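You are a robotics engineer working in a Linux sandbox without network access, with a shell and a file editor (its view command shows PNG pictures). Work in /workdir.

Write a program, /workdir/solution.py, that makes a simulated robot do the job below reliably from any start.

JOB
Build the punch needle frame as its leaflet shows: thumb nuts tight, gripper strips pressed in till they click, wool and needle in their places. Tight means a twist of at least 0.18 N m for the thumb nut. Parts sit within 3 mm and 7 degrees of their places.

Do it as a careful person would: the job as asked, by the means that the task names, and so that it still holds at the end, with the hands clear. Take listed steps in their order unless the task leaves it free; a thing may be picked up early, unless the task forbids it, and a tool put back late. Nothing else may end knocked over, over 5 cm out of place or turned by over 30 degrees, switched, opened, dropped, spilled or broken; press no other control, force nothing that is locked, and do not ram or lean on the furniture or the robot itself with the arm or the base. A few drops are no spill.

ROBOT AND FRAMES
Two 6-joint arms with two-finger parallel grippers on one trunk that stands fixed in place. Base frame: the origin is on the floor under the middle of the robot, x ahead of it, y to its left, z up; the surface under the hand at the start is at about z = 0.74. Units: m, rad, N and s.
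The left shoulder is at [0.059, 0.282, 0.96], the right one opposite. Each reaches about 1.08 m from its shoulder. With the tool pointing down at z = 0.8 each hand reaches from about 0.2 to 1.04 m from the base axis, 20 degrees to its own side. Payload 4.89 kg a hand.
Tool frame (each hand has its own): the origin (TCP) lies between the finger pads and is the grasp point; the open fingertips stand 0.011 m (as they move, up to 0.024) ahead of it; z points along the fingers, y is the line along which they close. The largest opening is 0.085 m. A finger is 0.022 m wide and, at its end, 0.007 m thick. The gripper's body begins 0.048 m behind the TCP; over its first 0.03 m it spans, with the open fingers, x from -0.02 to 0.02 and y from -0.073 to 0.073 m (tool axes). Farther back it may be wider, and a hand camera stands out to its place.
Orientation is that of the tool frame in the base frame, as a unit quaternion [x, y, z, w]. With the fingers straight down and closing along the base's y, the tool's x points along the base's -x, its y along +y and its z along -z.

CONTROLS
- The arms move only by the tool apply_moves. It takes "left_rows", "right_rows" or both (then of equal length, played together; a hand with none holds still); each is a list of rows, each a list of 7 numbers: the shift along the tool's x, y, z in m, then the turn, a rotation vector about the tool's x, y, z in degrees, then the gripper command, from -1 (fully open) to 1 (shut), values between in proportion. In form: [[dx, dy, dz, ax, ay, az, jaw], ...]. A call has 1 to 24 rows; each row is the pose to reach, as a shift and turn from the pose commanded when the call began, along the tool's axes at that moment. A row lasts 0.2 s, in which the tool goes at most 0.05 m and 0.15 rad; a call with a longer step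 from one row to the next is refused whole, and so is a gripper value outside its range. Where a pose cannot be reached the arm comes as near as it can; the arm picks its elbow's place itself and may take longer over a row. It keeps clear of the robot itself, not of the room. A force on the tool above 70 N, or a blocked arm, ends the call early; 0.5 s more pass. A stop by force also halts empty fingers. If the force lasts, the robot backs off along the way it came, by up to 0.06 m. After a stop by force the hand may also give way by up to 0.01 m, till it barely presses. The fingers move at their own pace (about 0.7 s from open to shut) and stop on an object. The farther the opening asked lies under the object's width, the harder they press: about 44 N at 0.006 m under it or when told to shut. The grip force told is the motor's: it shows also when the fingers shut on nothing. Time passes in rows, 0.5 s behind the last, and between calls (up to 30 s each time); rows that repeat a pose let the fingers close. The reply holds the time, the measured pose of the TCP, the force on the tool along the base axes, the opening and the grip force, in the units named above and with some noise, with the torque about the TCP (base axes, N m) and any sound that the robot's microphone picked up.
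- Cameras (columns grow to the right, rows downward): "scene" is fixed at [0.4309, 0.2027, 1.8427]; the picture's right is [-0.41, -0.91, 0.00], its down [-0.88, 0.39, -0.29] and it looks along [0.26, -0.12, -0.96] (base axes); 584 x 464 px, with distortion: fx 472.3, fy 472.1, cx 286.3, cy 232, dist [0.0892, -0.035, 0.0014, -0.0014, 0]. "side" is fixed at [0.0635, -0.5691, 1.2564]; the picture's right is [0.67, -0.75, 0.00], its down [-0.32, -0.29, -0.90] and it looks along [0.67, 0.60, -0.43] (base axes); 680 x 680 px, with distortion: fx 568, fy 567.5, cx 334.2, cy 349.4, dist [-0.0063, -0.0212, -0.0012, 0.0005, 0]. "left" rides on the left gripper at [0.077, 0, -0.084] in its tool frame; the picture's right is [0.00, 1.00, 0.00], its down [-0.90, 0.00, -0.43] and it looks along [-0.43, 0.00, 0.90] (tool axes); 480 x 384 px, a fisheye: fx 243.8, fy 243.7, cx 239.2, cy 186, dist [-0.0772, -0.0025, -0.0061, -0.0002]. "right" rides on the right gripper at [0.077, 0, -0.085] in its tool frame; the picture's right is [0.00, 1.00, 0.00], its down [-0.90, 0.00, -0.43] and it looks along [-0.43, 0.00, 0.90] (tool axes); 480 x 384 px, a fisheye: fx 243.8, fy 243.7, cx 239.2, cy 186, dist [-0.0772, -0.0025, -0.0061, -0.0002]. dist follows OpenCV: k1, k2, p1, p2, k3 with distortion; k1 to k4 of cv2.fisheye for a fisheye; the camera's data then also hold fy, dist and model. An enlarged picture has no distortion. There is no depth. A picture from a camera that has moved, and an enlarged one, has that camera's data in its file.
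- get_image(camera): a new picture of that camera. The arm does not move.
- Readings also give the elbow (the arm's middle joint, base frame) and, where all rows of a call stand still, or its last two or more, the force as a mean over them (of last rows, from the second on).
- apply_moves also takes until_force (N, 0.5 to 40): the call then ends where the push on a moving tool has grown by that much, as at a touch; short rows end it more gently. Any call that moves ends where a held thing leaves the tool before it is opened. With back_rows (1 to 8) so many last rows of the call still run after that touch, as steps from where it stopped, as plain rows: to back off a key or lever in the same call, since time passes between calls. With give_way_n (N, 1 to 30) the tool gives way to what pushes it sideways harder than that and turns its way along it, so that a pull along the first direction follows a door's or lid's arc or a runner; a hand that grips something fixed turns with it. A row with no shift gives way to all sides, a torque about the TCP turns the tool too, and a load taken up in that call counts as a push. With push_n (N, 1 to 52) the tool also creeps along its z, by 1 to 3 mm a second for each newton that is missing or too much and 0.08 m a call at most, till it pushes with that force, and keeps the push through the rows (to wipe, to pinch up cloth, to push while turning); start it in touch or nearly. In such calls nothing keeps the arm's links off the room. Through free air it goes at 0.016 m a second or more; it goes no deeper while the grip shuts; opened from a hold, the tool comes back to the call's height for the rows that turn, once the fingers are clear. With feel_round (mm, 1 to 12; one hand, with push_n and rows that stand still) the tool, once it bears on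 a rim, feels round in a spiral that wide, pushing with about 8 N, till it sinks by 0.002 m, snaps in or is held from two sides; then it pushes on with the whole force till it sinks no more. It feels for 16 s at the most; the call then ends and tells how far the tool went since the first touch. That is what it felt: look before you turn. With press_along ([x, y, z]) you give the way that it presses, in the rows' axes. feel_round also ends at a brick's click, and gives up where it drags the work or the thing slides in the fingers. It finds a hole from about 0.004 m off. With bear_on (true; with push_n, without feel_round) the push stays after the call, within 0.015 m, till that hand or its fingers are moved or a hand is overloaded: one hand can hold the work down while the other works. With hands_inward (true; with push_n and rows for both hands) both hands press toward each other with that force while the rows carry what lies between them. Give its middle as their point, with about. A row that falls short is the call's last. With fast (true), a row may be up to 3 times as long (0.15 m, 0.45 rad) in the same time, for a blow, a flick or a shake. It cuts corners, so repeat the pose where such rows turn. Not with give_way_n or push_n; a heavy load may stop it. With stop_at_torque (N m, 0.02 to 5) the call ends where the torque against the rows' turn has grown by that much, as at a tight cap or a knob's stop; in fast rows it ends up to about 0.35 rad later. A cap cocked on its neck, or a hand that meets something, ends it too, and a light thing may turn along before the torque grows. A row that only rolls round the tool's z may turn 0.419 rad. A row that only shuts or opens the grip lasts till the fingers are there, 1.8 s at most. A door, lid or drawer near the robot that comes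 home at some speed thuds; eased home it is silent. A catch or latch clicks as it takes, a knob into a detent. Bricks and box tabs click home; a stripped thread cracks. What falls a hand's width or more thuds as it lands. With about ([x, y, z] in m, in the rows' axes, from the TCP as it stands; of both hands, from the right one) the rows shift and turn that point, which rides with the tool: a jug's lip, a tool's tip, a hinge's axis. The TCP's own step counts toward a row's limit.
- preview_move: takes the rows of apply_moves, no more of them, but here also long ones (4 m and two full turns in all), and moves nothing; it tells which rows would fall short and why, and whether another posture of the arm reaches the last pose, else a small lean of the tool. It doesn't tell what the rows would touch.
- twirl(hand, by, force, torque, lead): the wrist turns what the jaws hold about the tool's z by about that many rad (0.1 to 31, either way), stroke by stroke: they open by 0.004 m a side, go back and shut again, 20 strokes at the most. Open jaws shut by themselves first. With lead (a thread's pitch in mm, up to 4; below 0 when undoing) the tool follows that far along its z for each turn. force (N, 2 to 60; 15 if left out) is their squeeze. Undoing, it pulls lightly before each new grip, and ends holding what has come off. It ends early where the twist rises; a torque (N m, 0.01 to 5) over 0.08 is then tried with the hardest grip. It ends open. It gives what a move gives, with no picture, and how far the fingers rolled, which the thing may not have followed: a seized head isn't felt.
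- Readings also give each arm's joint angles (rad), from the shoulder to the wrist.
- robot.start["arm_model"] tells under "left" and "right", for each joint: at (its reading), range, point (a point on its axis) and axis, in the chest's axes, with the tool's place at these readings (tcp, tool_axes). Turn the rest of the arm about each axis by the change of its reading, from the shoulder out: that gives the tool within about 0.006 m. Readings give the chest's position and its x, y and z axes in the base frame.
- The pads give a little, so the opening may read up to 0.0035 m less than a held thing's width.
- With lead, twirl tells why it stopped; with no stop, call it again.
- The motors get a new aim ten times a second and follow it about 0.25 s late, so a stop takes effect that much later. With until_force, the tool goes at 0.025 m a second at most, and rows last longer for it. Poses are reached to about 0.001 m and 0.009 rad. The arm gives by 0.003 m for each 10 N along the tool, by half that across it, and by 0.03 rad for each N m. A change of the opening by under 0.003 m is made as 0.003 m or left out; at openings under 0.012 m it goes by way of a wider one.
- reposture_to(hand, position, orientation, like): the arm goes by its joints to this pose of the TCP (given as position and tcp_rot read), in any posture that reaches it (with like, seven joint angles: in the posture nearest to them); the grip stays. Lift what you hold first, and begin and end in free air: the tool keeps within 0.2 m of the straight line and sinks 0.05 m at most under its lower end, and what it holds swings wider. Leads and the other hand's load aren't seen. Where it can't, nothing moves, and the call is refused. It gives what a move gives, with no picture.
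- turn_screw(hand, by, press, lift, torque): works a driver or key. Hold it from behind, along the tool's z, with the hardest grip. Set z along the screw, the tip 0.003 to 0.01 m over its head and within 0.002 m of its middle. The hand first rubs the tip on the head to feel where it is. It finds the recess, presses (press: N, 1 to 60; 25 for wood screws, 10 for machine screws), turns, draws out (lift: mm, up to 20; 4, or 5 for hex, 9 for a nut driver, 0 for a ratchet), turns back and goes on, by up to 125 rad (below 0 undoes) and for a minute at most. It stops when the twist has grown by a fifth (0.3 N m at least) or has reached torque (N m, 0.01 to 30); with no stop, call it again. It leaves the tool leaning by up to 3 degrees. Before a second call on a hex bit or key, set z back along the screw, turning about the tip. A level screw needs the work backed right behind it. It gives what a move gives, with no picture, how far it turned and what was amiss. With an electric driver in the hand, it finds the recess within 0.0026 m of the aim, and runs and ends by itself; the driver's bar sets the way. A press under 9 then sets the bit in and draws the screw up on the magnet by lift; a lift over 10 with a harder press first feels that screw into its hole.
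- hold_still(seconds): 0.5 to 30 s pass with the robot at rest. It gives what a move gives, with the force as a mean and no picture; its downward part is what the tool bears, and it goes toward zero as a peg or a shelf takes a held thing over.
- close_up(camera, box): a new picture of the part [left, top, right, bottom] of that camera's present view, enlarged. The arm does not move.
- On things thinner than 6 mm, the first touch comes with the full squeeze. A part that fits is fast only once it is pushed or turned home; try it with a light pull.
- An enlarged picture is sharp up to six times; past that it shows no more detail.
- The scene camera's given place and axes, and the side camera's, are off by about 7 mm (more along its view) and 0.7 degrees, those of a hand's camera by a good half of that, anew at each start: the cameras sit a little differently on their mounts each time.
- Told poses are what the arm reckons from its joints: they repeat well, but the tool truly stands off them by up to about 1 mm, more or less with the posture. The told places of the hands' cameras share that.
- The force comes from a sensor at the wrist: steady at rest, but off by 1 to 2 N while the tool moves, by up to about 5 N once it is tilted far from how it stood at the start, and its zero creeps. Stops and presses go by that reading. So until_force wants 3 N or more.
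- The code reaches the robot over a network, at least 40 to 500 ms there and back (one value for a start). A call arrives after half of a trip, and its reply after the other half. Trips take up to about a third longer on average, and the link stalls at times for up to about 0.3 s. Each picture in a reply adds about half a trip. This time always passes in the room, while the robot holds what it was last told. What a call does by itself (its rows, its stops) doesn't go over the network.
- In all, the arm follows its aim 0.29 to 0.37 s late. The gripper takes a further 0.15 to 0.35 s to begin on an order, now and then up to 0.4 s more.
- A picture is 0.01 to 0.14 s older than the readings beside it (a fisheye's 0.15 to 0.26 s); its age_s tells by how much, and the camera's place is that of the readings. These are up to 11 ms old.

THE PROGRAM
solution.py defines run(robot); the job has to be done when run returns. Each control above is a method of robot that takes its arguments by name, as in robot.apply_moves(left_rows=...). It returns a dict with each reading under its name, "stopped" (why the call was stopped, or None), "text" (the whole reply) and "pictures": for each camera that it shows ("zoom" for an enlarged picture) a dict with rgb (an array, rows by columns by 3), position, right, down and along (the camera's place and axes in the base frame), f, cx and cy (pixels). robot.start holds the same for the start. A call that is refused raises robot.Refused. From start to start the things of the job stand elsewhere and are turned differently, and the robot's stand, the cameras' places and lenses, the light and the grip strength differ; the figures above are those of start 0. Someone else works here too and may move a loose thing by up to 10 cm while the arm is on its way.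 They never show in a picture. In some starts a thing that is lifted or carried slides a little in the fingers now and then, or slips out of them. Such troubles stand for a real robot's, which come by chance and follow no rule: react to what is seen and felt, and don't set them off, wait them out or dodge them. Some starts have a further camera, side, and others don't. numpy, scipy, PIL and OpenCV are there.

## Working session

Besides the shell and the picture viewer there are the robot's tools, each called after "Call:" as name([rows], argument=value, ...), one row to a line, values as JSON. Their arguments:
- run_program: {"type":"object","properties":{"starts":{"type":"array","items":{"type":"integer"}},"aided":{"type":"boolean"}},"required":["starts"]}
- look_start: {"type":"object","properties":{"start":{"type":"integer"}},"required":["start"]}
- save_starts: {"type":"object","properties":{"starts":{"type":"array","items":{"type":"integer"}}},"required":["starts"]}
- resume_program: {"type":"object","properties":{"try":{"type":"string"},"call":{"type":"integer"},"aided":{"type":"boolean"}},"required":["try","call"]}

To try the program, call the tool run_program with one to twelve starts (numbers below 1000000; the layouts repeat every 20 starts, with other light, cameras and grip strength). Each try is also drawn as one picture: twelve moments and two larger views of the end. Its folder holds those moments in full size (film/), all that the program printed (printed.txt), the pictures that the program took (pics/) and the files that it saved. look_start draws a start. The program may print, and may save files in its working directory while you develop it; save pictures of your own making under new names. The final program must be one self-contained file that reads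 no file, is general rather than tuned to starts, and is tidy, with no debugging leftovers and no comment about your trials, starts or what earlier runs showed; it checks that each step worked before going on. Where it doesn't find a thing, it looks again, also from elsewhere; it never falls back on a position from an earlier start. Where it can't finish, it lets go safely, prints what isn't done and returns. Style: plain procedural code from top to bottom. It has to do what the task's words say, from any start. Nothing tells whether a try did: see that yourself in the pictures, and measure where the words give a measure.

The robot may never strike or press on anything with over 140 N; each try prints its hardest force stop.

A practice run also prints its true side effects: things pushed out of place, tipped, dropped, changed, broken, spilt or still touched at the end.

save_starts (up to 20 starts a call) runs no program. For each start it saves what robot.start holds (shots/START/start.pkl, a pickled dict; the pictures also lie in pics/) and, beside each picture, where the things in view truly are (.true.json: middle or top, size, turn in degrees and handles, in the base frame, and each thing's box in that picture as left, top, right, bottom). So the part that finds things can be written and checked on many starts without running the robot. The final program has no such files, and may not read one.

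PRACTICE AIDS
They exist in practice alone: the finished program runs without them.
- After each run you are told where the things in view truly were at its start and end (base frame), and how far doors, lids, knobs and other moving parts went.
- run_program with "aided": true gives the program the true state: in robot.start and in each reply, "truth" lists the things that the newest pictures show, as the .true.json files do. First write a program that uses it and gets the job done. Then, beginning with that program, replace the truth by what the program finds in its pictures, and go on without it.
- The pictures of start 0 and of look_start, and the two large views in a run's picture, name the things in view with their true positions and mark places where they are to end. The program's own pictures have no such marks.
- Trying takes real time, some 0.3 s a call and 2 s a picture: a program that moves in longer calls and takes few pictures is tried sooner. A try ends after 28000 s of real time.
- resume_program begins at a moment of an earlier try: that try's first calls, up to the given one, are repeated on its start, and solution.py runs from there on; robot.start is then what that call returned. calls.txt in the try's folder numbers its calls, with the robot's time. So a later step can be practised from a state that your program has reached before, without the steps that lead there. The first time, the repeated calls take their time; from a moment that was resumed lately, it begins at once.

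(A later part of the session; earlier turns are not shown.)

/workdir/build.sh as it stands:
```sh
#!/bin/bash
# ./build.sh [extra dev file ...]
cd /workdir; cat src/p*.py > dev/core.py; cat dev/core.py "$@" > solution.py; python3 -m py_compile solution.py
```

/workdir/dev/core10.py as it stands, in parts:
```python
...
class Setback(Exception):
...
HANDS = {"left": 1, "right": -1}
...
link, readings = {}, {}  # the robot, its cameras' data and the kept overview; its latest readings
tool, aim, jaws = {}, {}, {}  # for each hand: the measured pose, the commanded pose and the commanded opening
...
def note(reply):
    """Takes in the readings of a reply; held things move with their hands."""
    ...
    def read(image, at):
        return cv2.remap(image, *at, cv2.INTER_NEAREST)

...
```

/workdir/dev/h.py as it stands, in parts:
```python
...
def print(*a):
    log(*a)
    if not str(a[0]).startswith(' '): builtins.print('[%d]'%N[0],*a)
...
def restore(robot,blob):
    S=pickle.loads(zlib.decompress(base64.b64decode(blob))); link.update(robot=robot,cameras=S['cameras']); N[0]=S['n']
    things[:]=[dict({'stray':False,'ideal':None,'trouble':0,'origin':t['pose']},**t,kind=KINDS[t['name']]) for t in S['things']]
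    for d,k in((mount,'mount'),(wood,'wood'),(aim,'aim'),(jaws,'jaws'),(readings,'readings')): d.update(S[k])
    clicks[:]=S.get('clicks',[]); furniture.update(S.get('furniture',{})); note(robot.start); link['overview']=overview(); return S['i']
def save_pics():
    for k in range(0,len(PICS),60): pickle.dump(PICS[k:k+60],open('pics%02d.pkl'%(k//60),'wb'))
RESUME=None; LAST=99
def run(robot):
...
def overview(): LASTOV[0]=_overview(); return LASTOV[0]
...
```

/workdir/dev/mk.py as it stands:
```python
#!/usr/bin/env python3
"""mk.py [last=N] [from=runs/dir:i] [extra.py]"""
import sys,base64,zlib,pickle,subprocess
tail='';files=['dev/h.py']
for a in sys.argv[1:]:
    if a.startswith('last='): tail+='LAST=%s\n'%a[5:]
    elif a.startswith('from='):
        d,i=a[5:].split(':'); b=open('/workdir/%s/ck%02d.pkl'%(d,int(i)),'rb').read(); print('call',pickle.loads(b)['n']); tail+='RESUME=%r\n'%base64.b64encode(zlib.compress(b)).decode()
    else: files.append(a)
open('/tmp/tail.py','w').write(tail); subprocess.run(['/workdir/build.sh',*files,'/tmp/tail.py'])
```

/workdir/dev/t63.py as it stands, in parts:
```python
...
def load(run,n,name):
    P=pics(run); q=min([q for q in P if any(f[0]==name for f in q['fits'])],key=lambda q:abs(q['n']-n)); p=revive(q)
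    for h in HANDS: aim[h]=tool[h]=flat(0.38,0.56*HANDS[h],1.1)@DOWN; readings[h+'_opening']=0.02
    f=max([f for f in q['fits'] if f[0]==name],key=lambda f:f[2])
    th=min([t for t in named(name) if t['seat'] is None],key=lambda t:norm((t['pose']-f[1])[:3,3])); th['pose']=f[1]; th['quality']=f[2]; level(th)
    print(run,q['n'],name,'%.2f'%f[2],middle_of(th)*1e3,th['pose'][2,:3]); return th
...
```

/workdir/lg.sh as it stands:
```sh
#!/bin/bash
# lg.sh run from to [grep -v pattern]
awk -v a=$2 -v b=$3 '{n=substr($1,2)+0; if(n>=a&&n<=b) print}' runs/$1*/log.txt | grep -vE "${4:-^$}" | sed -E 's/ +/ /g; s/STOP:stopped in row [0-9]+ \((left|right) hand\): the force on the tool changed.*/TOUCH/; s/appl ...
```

```bash
cd /workdir; python3 - <<'EOF'
s=open('dev/mk.py').read()
s=s.replace("    else: files.append(a)","""    elif a.startswith('pic='):
        import glob; d,n=a[4:].split(':'); n=int(n); d=glob.glob('/workdir/runs/%s*'%d)[0]
        S=max((S for S in (pickle.load(open(f,'rb')) for f in glob.glob(d+'/ck*.pkl')) if S['n']<=n),key=lambda S:S['n'])
        q=[q for f in sorted(glob.glob(d+'/pics*.pkl')) for q in pickle.load(open(f,'rb')) if q['n']==n][0]
        S.update(n=n,things=q['things'],synthetic=True); print(d,'call',n,'index',S['i'],[(t['name'],t['trouble']) for t in q['things'] if t['trouble']])
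        tail+='RESUME=%r\\n'%base64.b64encode(zlib.compress(pickle.dumps(S))).decode()
    else: files.append(a)""")
open('dev/mk.py','w').write(s)
s=open('dev/h.py').read()
s=s.replace("note(robot.start); link['overview']=overview(); return S['i']","""note(robot.start)
    if S.get('synthetic'):
        for h in HANDS: aim[h]=tool[h]; jaws[h]=readings[h+'_opening']
    link['overview']=overview(); return S['i']""")
open('dev/h.py','w').write(s)
EOF
python3 dev/mk.py pic=033_start144:288 last=4; sed -n 286,291p runs/033_start144*/calls.txt | cut -c1-150
```

```text
/workdir/runs/033_start144 call 288 index 3 [('spindle', 1), ('leg', 1), ('leg', 1), ('leg', 1), ('leg', 1)]
286 739.2 s close_up
287 741.0 s apply_moves
288 741.1 s close_up
289 758.0 s apply_moves
290 762.2 s apply_moves
291 762.4 s close_up
```

Call:
resume_program(try="033_start144", call=288, aided=false)

```text
start 144: the program ran to its end; ended at 1048 s after 141 calls; force stops 0; side effects: none; picture: runs/034_start144/film.png
truly, at the start (base frame, m): frame base middle [0.698, 0.014, 0.763], turned -91.0 degrees; frame leg middle [0.528, -0.396, 0.813], turned -90.0 degrees; frame leg middle [0.6, -0.396, 0.813], turned -90.0 degrees; frame leg middle [0.672, -0.395, 0.813], turned -90.0 degrees; frame leg middle [0.744, -0.395, 0.813], turned -90.0 degrees; long rail middle [0.648, 0.433, 0.756], turned 5.0 degrees; long rail middle [0.653, 0.375, 0.756], turned 5.0 degrees; short rail middle [0.658, 0.318, 0.756], turned 5.0 degrees; short rail middle [0.663, 0.26, 0.756], turned 5.0 degrees; wool spindle middle [0.735, -0.295, 0.791], turned -90.0 degrees; rug wool cake middle [0.511, -0.098, 0.767], turned -91.0 degrees; rug needle middle [0.735, -0.34, 0.809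], turned -90.0 degrees; thumb nut middle [0.457, 0.107, 0.748], turned 43.0 degrees; thumb nut middle [0.515, 0.099, 0.754], turned -91.0 degrees; thumb nut middle [0.513, 0.041, 0.754], turned -91.0 degrees; thumb nut middle [0.512, -0.017, 0.754], turned -91.0 degrees
truly, at the end (base frame, m): frame base middle [0.698, 0.014, 0.763], turned -91.0 degrees; frame leg middle [0.612, -0.068, 0.809], turned 89.0 degrees; frame leg middle [0.616, 0.162, 0.809], turned -91.0 degrees; frame leg middle [0.782, -0.071, 0.809], turned -91.0 degrees; frame leg middle [0.786, 0.159, 0.809], turned -2.0 degrees; long rail middle [0.648, 0.433, 0.756], turned 5.0 degrees; long rail middle [0.653, 0.375, 0.756], turned 5.0 degrees; short rail middle [0.658, 0.318, 0.756], turned 5.0 degrees; short rail middle [0.663, 0.26, 0.756], turned 5.0 degrees; wool spindle middle [0.756, -0.122, 0.787], turned -33.0 degrees; rug wool cake middle [0.481, -0.099, 0.767], turned -90.0 degrees; rug needle middle [0.735, -0.34, 0.809], turned -90.0 degrees; thumb nut middle [0.428, 0.106, 0.748], turned 45.0 degrees; thumb nut middle [0.482, 0.1, 0.754], turned -89.0 degrees; thumb nut middle [0.483, 0.042, 0.754], turned -89.0 degrees; thumb nut middle [0.484, -0.016, 0.754], turned -89.0 degrees
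[429] DONE 5 1068s
```

```bash
cd /workdir; W=150 ./lg.sh 034_start144 288 430 'trim|check_base|relocate|check_grip' | head -70; python3 dev/mk.py pic=033_start142:519 last=8
```

```text
[290] CHECKPOINT 3 658s
[290] == 3 leg
[294] fit examine leg 0.77 d [-0. 0.2 0.6] [0 0 1] at [ 846.4 -125.2 753.6] 
[299] . right {'until_force': 4} p [835.1 -62.6 790.1] F [0.8, 1.5, -0.2] M [-0.21, 0.1, -0.01] w 0.0 g 36 TOUCH
[300] . right {'push_n': 7} p [ 833. -210.9 790. ] F [1.3, 4.8, 6.7] M [-0.12, 0.16, -0.02] w 0.0 g 35 
[302] == 3 leg
[306] fit examine leg 0.80 d [0.8 0.3 0.1] [ 0 0 -6] at [ 843.2 -274.9 753.1] 
[310] . right {'until_force': 4} p [ 832.8 -212.6 790.1] F [0.5, 1.4, 0.6] M [-0.21, 0.1, -0.01] w 0.0 g 35 TOUCH
[311] . right {'push_n': 7} p [ 821.1 -196.5 789.8] F [3.0, -1.1, 6.3] M [-0.15, 0.07, 0.0] w 0.0 g 35 
[313] == 3 leg
[317] fit examine leg 0.79 d [ 0.4 -1.1 -0.5] [0 0 8] at [ 830.9 -257.8 752.5] 
[317] plan leg right relay cost 2.41 lean 0 open 38 grasp [21.7 0. 80. ] 5s
[321] fit take_hold leg 0.93 d [-1.1 0.2 -0. ] [0 0 0] at [ 829.8 -257.5 753. ] 
[325] . right {'until_force': 5.0} p [ 815.6 -178.6 774.1] F [0.0, 1.0, -0.4] M [-0.13, -0.02, 0.0] w 38.1 g 0 
[326] closed w 25.9 g 44 [0.2, 0.7, -0.7]
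[327] . right {'until_force': 8} p [ 815.6 -178.7 824.2] F [0.7, 1.0, -1.4] M [-0.12, 0.09, -0.02] w 25.9 g 44 
[335] . right {'until_force': 5.0} p [683.3 13.9 798.2] F [0.4, 1.1, -0.2] M [-0.15, -0.04, -0.01] w 25.9 g 44 TOUCH
[336] lower leg -0.6 -> -0.7
[338] == 3 leg
[342] fit examine leg 0.82 d [-0.1 -0. 0.6] [ 0 0 -3] at [603.1 16.5 777.3] 
[342] plan leg right cost 1.58 lean 30 open 38 grasp [18.8 0. 90.8] 1s
[345] fit take_hold leg 0.84 d [ 0.5 0.2 -0.2] [0 0 1] at [603.6 16.7 776.8] 
[349] . right {'until_force': 5.0} p [694.5 14.8 795.1] F [0.2, 1.8, -0.5] M [-0.23, 0.11, 0.14] w 37.8 g 0 
[350] closed w 25.9 g 44 [0.3, 1.8, 0.0]
[351] . right {'until_force': 8} p [694.4 14.4 846.1] F [0.7, 1.6, -1.1] M [-0.21, 0.16, 0.13] w 25.9 g 44 
[359] . right {'until_force': 5.0} p [763.5 -69.8 838.2] F [1.3, 1.1, 1.1] M [-0.02, 0.07, -0.22] w 25.9 g 44 TOUCH
[360] lower leg 0.7 -> 0.6
[366] fit confirm leg 0.84 d [ 0.6 -0.3 0.1] [ 0 0 -7] at [782.5 -70.3 746.7] 
[366] confirm leg True [0.6 0.1 6.9]
[368] CHECKPOINT 4 860s
[368] == 4 leg
[372] fit examine leg 0.77 d [-0.1 0.1 -0.2] [0 0 2] at [ 562.5 -144.7 752.8] 
[377] . right {'until_force': 4} p [517.3 14.6 771.5] F [0.7, 1.7, 1.3] M [-0.23, 0.08, -0.07] w 0.0 g 37 TOUCH
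[378] . right {'push_n': 22} p [489.5 17.1 771.2] F [3.1, 0.7, 20.4] M [-0.03, -0.01, -0.07] w 0.0 g 36 
[387] == 4 leg
[392] fit examine leg 0.77 d [-0.1 -0.2 -0.1] [0 0 1] at [ 562.4 -144.9 752.9] 
[397] . right {'until_force': 4} p [564.6 -81.3 789.9] F [0.7, 0.9, 0.8] M [-0.11, 0.04, -0.01] w 0.0 g 35 TOUCH
[398] . right {'push_n': 7} p [557.2 -81.1 790. ] F [4.1, 0.6, 7.4] M [-0.17, 0.01, 0.01] w 0.0 g 35 
[400] == 4 leg
[404] fit examine leg 0.89 d [ 0.7 0.2 -0.5] [ 0 0 -1] at [ 553. -144.2 752.4] 
[404] plan leg right cost 2.12 lean 45 open 32 grasp [-15.3 0. 70.3] 4s
[407] fit take_hold leg 0.83 d [-0.1 0.4 -0.3] [0 0 0] at [ 552.9 -143.9 752.7] 
[410] . right {'until_force': 5.0} p [555.7 -73.1 767.4] F [0.2, 2.5, 0.6] M [-0.19, 0.01, -0.07] w 32.0 g 0 
[411] closed w 25.9 g 43 [0.5, 2.4, 0.5]
[412] . right {'until_force': 8} p [555.6 -73.3 817.7] F [0.3, 1.9, -1.9] M [-0.33, 0.04, -0.09] w 25.9 g 44 
[420] . right {'until_force': 5.0} p [597.2 -66.6 818.1] F [1.0, 0.3, 0.7] M [0.04, 0.04, -0.08] w 25.9 g 44 TOUCH
[421] lower leg 1.1 -> 1.0
[427] fit confirm leg 0.82 d [ 0.4 -0. 0.1] [ 0 0 -2] at [612.3 -66.8 746.3] 
[427] confirm leg True [0.4 0.1 2.4]
[429] CHECKPOINT 99 1068s
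[429] DONE 5 1068s
/workdir/runs/033_start142 call 519 index 8 [('spindle', 1), ('leg', 1), ('leg', 1)]
```

Call:
resume_program(try="033_start142", call=519, aided=false)

```text
start 142: the program ran to its end; ended at 1327 s after 68 calls; force stops 0; side effects: none; picture: runs/035_start142/film.png
truly, at the start (base frame, m): frame base middle [0.749, 0.208, 0.763], turned -93.0 degrees; frame leg middle [0.574, -0.195, 0.813], turned -90.0 degrees; frame leg middle [0.646, -0.195, 0.813], turned -90.0 degrees; frame leg middle [0.718, -0.195, 0.813], turned -90.0 degrees; frame leg middle [0.79, -0.195, 0.813], turned -90.0 degrees; long rail middle [0.708, 0.662, 0.756], turned -12.0 degrees; long rail middle [0.696, 0.605, 0.756], turned -12.0 degrees; short rail middle [0.684, 0.548, 0.756], turned -12.0 degrees; short rail middle [0.697, 0.484, 0.756], turned -15.0 degrees; wool spindle middle [0.782, -0.095, 0.791], turned -90.0 degrees; rug wool cake middle [0.551, 0.092, 0.767], turned -87.0 degrees; rug needle middle [0.782, -0.14, 0.809], turned -90.0 degrees; thumb nut middle [0.548, 0.345, 0.754], turned 141.0 degrees; thumb nut middle [0.539, 0.288, 0.754], turned -87.0 degrees; thumb nut middle [0.534, 0.245, 0.754], turned -166.0 degrees; thumb nut middle [0.546, 0.172, 0.754], turned -87.0 degrees
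truly, at the end (base frame, m): frame base middle [0.749, 0.208, 0.763], turned -93.0 degrees; frame leg middle [0.659, 0.13, 0.809], turned -94.0 degrees; frame leg middle [0.673, 0.359, 0.809], turned 178.0 degrees; frame leg middle [0.829, 0.12, 0.809], turned 177.0 degrees; frame leg middle [0.843, 0.35, 0.809], turned -3.0 degrees; long rail middle [0.665, 0.244, 0.849], turned -93.0 degrees; long rail middle [0.837, 0.235, 0.849], turned -93.0 degrees; short rail middle [0.758, 0.355, 0.849], turned 177.0 degrees; short rail middle [0.745, 0.125, 0.849], turned -3.0 degrees; wool spindle middle [0.802, 0.069, 0.787], turned -20.0 degrees; rug wool cake middle [0.551, 0.092, 0.767], turned -87.0 degrees; rug needle middle [0.782, -0.14, 0.809], turned -90.0 degrees; thumb nut middle [0.548, 0.345, 0.754], turned 141.0 degrees; thumb nut middle [0.539, 0.288, 0.754], turned -87.0 degrees; thumb nut middle [0.534, 0.245, 0.754], turned -166.0 degrees; thumb nut middle [0.546, 0.172, 0.754], turned -87.0 degrees
[587] DONE 9 1186s
```

```bash
cd /workdir; W=150 ./lg.sh 035_start142 519 600 'trim|check_base|relocate' | head -50
```

```text
[521] CHECKPOINT 8 904s
[521] == 8 short rail
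[525] fit examine short rail 0.77 d [-0.5 -0.4 0.8] [ 0 0 -1] at [674.1 499. 761.4] 
[525] plan short rail left passpass cost 2.22 lean 0 open 32 grasp [ 0. 20. 10.] 9s
[528] fit take_hold short rail 0.96 d [-0.2 0.2 -0.1] [0 0 1] at [673.9 499.2 760.9] 
[532] . left {'until_force': 5.0} p [675.7 508.5 780.5] F [0.0, 0.0, -0.1] M [-0.01, -0.01, 0.01] w 32.4 g 0 
[533] closed w 19.7 g 22 [0.1, 0.0, 0.1]
[534] . left {'until_force': 8} p [676.1 509. 830.5] F [0.3, -0.5, -1.1] M [0.06, 0.03, 0.0] w 19.7 g 22 
[535] fit check_grip short rail 0.81 d [-0.3 0.8 0. ] [0 0 2] at [674.5 499.9 810.5] 
[535] fit check_grip short rail 0.81 d [-0.3 0.8 0. ] [0 0 2] at [674.5 499.9 810.5] 
[538] fit check_grip short rail 0.79 d [-0.1 0.4 0. ] [0 0 1] at [575.7 62.1 936.3] 
[538] fit check_grip short rail 0.79 d [-0.1 0.4 0. ] [0 0 1] at [575.7 62.1 936.3] 
[543] . right {'until_force': 5.0} p [592.7 24.5 972.8] F [1.6, -1.9, -0.1] M [0.12, 0.15, 0.07] w 32.1 g 0 
[544] closed w 20.0 g 29 [0.8, -2.0, 0.5]
[548] fit check_grip short rail 0.80 d [-0. 0.2 -0. ] [0 0 0] at [576. 63. 935.8] 
[548] fit check_grip short rail 0.80 d [-0. 0.2 -0. ] [0 0 0] at [576. 63. 935.8] 
[550] fit check_grip short rail 0.89 d [0.2 0.1 0. ] [0 0 0] at [592.6 56.5 867.6] 
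[550] fit check_grip short rail 0.89 d [0.2 0.1 0. ] [0 0 0] at [592.6 56.5 867.6] 
[555] . left {'until_force': 5.0} p [590.9 76. 885.7] F [0.7, 2.9, -0.4] M [-0.37, -0.06, -0.17] w 42.1 g 0 
[556] closed w 30.0 g 29 [-0.9, 3.3, -0.2]
[560] fit check_grip short rail 0.80 d [-0.7 0.3 0.1] [0 0 1] at [592.1 57.2 866.1] 
[560] fit check_grip short rail 0.80 d [-0.7 0.3 0.1] [0 0 1] at [592.1 57.2 866.1] 
[563] fit check_grip short rail 0.82 d [0. 1.2 0.1] [0 0 0] at [758.5 357.1 882.8] 
[563] fit check_grip short rail 0.82 d [0. 1.2 0.1] [0 0 0] at [758.5 357.1 882.8] 
[568] . left {'until_force': 5.0} p [759.1 353.7 884.5] F [-0.3, -0.6, -1.1] M [0.07, 0.02, 0.0] w 30.0 g 30 TOUCH
[569] fit check_grip short rail 0.57 d [-0.3 -0. 0.1] [0 0 0] at [760.1 355. 857.8] 
[569] fit check_grip short rail 0.82 d [ 0.5 -0. 0.1] [ 0 -34 -2] at [759.9 355. 857.7] 
[570] . left {'push_n': 10, 'feel_round': 3} p [759.6 354.7 871.6] F [-0.4, -0.3, 1.1] M [0.06, 0.06, 0.01] w 30.0 g 29 STOP:stopped in row 5 (left ha
[571] . left {'until_force': 5.0} p [759.6 354.7 871.6] F [0.0, -0.6, 1.0] M [0.07, 0.14, 0.01] w 30.0 g 29 TOUCH
[572] fit check_grip short rail 0.71 d [-0.1 0. 0. ] [ 0 0 -2] at [760.6 356.2 844.8] 
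[572] fit check_grip short rail 0.82 d [ 0.3 0.1 -0.1] [ 0 -22 -1] at [760.5 356.3 844.9] 
[573] . left {'push_n': 10, 'feel_round': 3} p [757.4 355.3 865.5] F [0.1, -1.1, 1.0] M [0.07, -0.18, -0.04] w 30.0 g 29 STOP:stopped in row 5 (left h
[574] . left {'until_force': 5.0} p [757.5 355.3 865.5] F [0.3, -0.8, 0.6] M [0.05, -0.03, -0.02] w 30.0 g 29 TOUCH
[575] fit check_grip short rail 0.79 d [ 0.6 -0.1 -0. ] [0 1 0] at [757.5 356.7 838.8] 
[576] . left {'push_n': 10, 'feel_round': 3} p [756.4 354.8 865.3] F [3.1, 0.2, 6.4] M [-0.02, 0.05, -0.25] w 30.0 g 29 the left tool went since the f
[578] . left {'until_force': 5.0} p [756.3 354.7 864.8] F [1.4, 0.0, 0.9] M [-0.02, 0.02, -0.06] w 30.0 g 29 TOUCH
[579] fit check_grip short rail 0.76 d [ 0.2 0.1 -0. ] [0 0 1] at [756.1 356.2 838.2] 
[579] lower short rail 19.3 -> 3.5
[585] fit confirm short rail 0.78 d [-0.1 -0.9 0.2] [ 0 0 17] at [758.1 354.5 839.8] 
[585] confirm short rail False [ 0.9 0.2 17. ]
[587] CHECKPOINT 99 1186s
[587] DONE 9 1186s
```

```bash
cd /workdir; ./build.sh; wc -l solution.py; awk 'length>120{print FILENAME": "FNR}' solution.py; grep -nE "print\(|open\(|pickle|truth|INJ|log\(" solution.py; python3 - <<'EOF'
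import ast,re
s=open('/workdir/solution.py').read(); t=ast.parse(s)
names=[n.name for n in t.body if isinstance(n,(ast.FunctionDef,ast.ClassDef))]
names+=[x.id for n in t.body if isinstance(n,ast.Assign) for tg in n.targets for x in ast.walk(tg) if isinstance(x,ast.Name)]
print('unused',[n for n in names if len(re.findall(r'\b%s\b'%n,s))<2]); print('dups',{n for n in names if names.count(n)>1})
import builtins,symtable
def walk(tb):
    for c in tb.get_children(): yield c; yield from walk(c)
top=symtable.symtable(s,'s','exec'); G={x.get_name() for x in top.get_symbols() if x.is_assigned() or x.is_imported() or x.is_namespace()}
print('undefined',{x.get_name() for c in walk(top) for x in c.get_symbols() if x.is_global() and x.get_name() not in G and not hasattr(builtins,x.get_name())})
print('triple blank',[s[:m.start()].count('\n')+1 for m in re.finditer(r'\n\n\n\n',s)])
EOF
grep -n -B3 -A2 "^# -----" solution.py | head -80; cp solution.py final_a.py; md5sum solution.py
```

```text
2181 solution.py
763:    logs = np.log(rgb.astype(np.float32) + 8)
2143:            print(f"Setback: {setback}.")
2176:        print(f"Giving up: {setback}.")
2181:    print("Not mounted: " + ", ".join(left) + "." if left else "The frame is built.")
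unused []
dups set()
undefined set()
triple blank []
22-    """A search of the whole table was in vain."""
23-
24-
25:# ---------------------------------------------------------------- geometry
26-
27-def pose(place=(0, 0, 0), turn=(0, 0, 0)):
--
205-    return model([box(length - 10, width - 10, 0, 6), *walls])
206-
207-
208:# ---------------------------------------------------------------- the kit
209-
210-TABLE = 0.74
--
247-                    tint=((0.03, -0.9, -0.05), (0.13, 0.42, 0.6)), folds=12, tumbles=TOPPLED, rims=[(13.6, 118.7)]),
248-}
249-
250:# ---------------------------------------------------------------- what is known of the room
251-
252-things, lost = [], []  # the things whose poses are known; parts that have gone astray
--
365-                    if not may_be_pushed_aside(t, thing["name"])))
366-
367-
368:# ---------------------------------------------------------------- the arms
369-
370-HANDS = {"left": 1, "right": -1}
--
634-        travel(hand, resting, alone=False)
635-
636-
637:# ---------------------------------------------------------------- seeing
638-
639-LENS = pose((0.077, 0, -0.0845), (0, -0.4457, 0)) @ pose(turn=(0, 0, np.pi / 2))
--
1303-            spot(views, name, upset="strip" in name)
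1304-
1305-
1306:# ---------------------------------------------------------------- planning
1307-
1308-# Where a part may be held: the point (mm), the axis across which the fingers close (3 is from corner to corner),
--
1601-    return (*finger, shift) if finger else None
1602-
1603-
1604:# ---------------------------------------------------------------- handling
1605-
1606-def close_on(hand, thing, grasp, width):
--
2030-        raise Setback(f"the {strip['name']} does not click in")
2031-
2032-
2033:# ---------------------------------------------------------------- the job
2034-
2035-# The leaflet's steps, each with its parts and their poses on the base; within a step the order is free.
10c99259ca7c8d5c1e0c1ebba3239f15  solution.py
```

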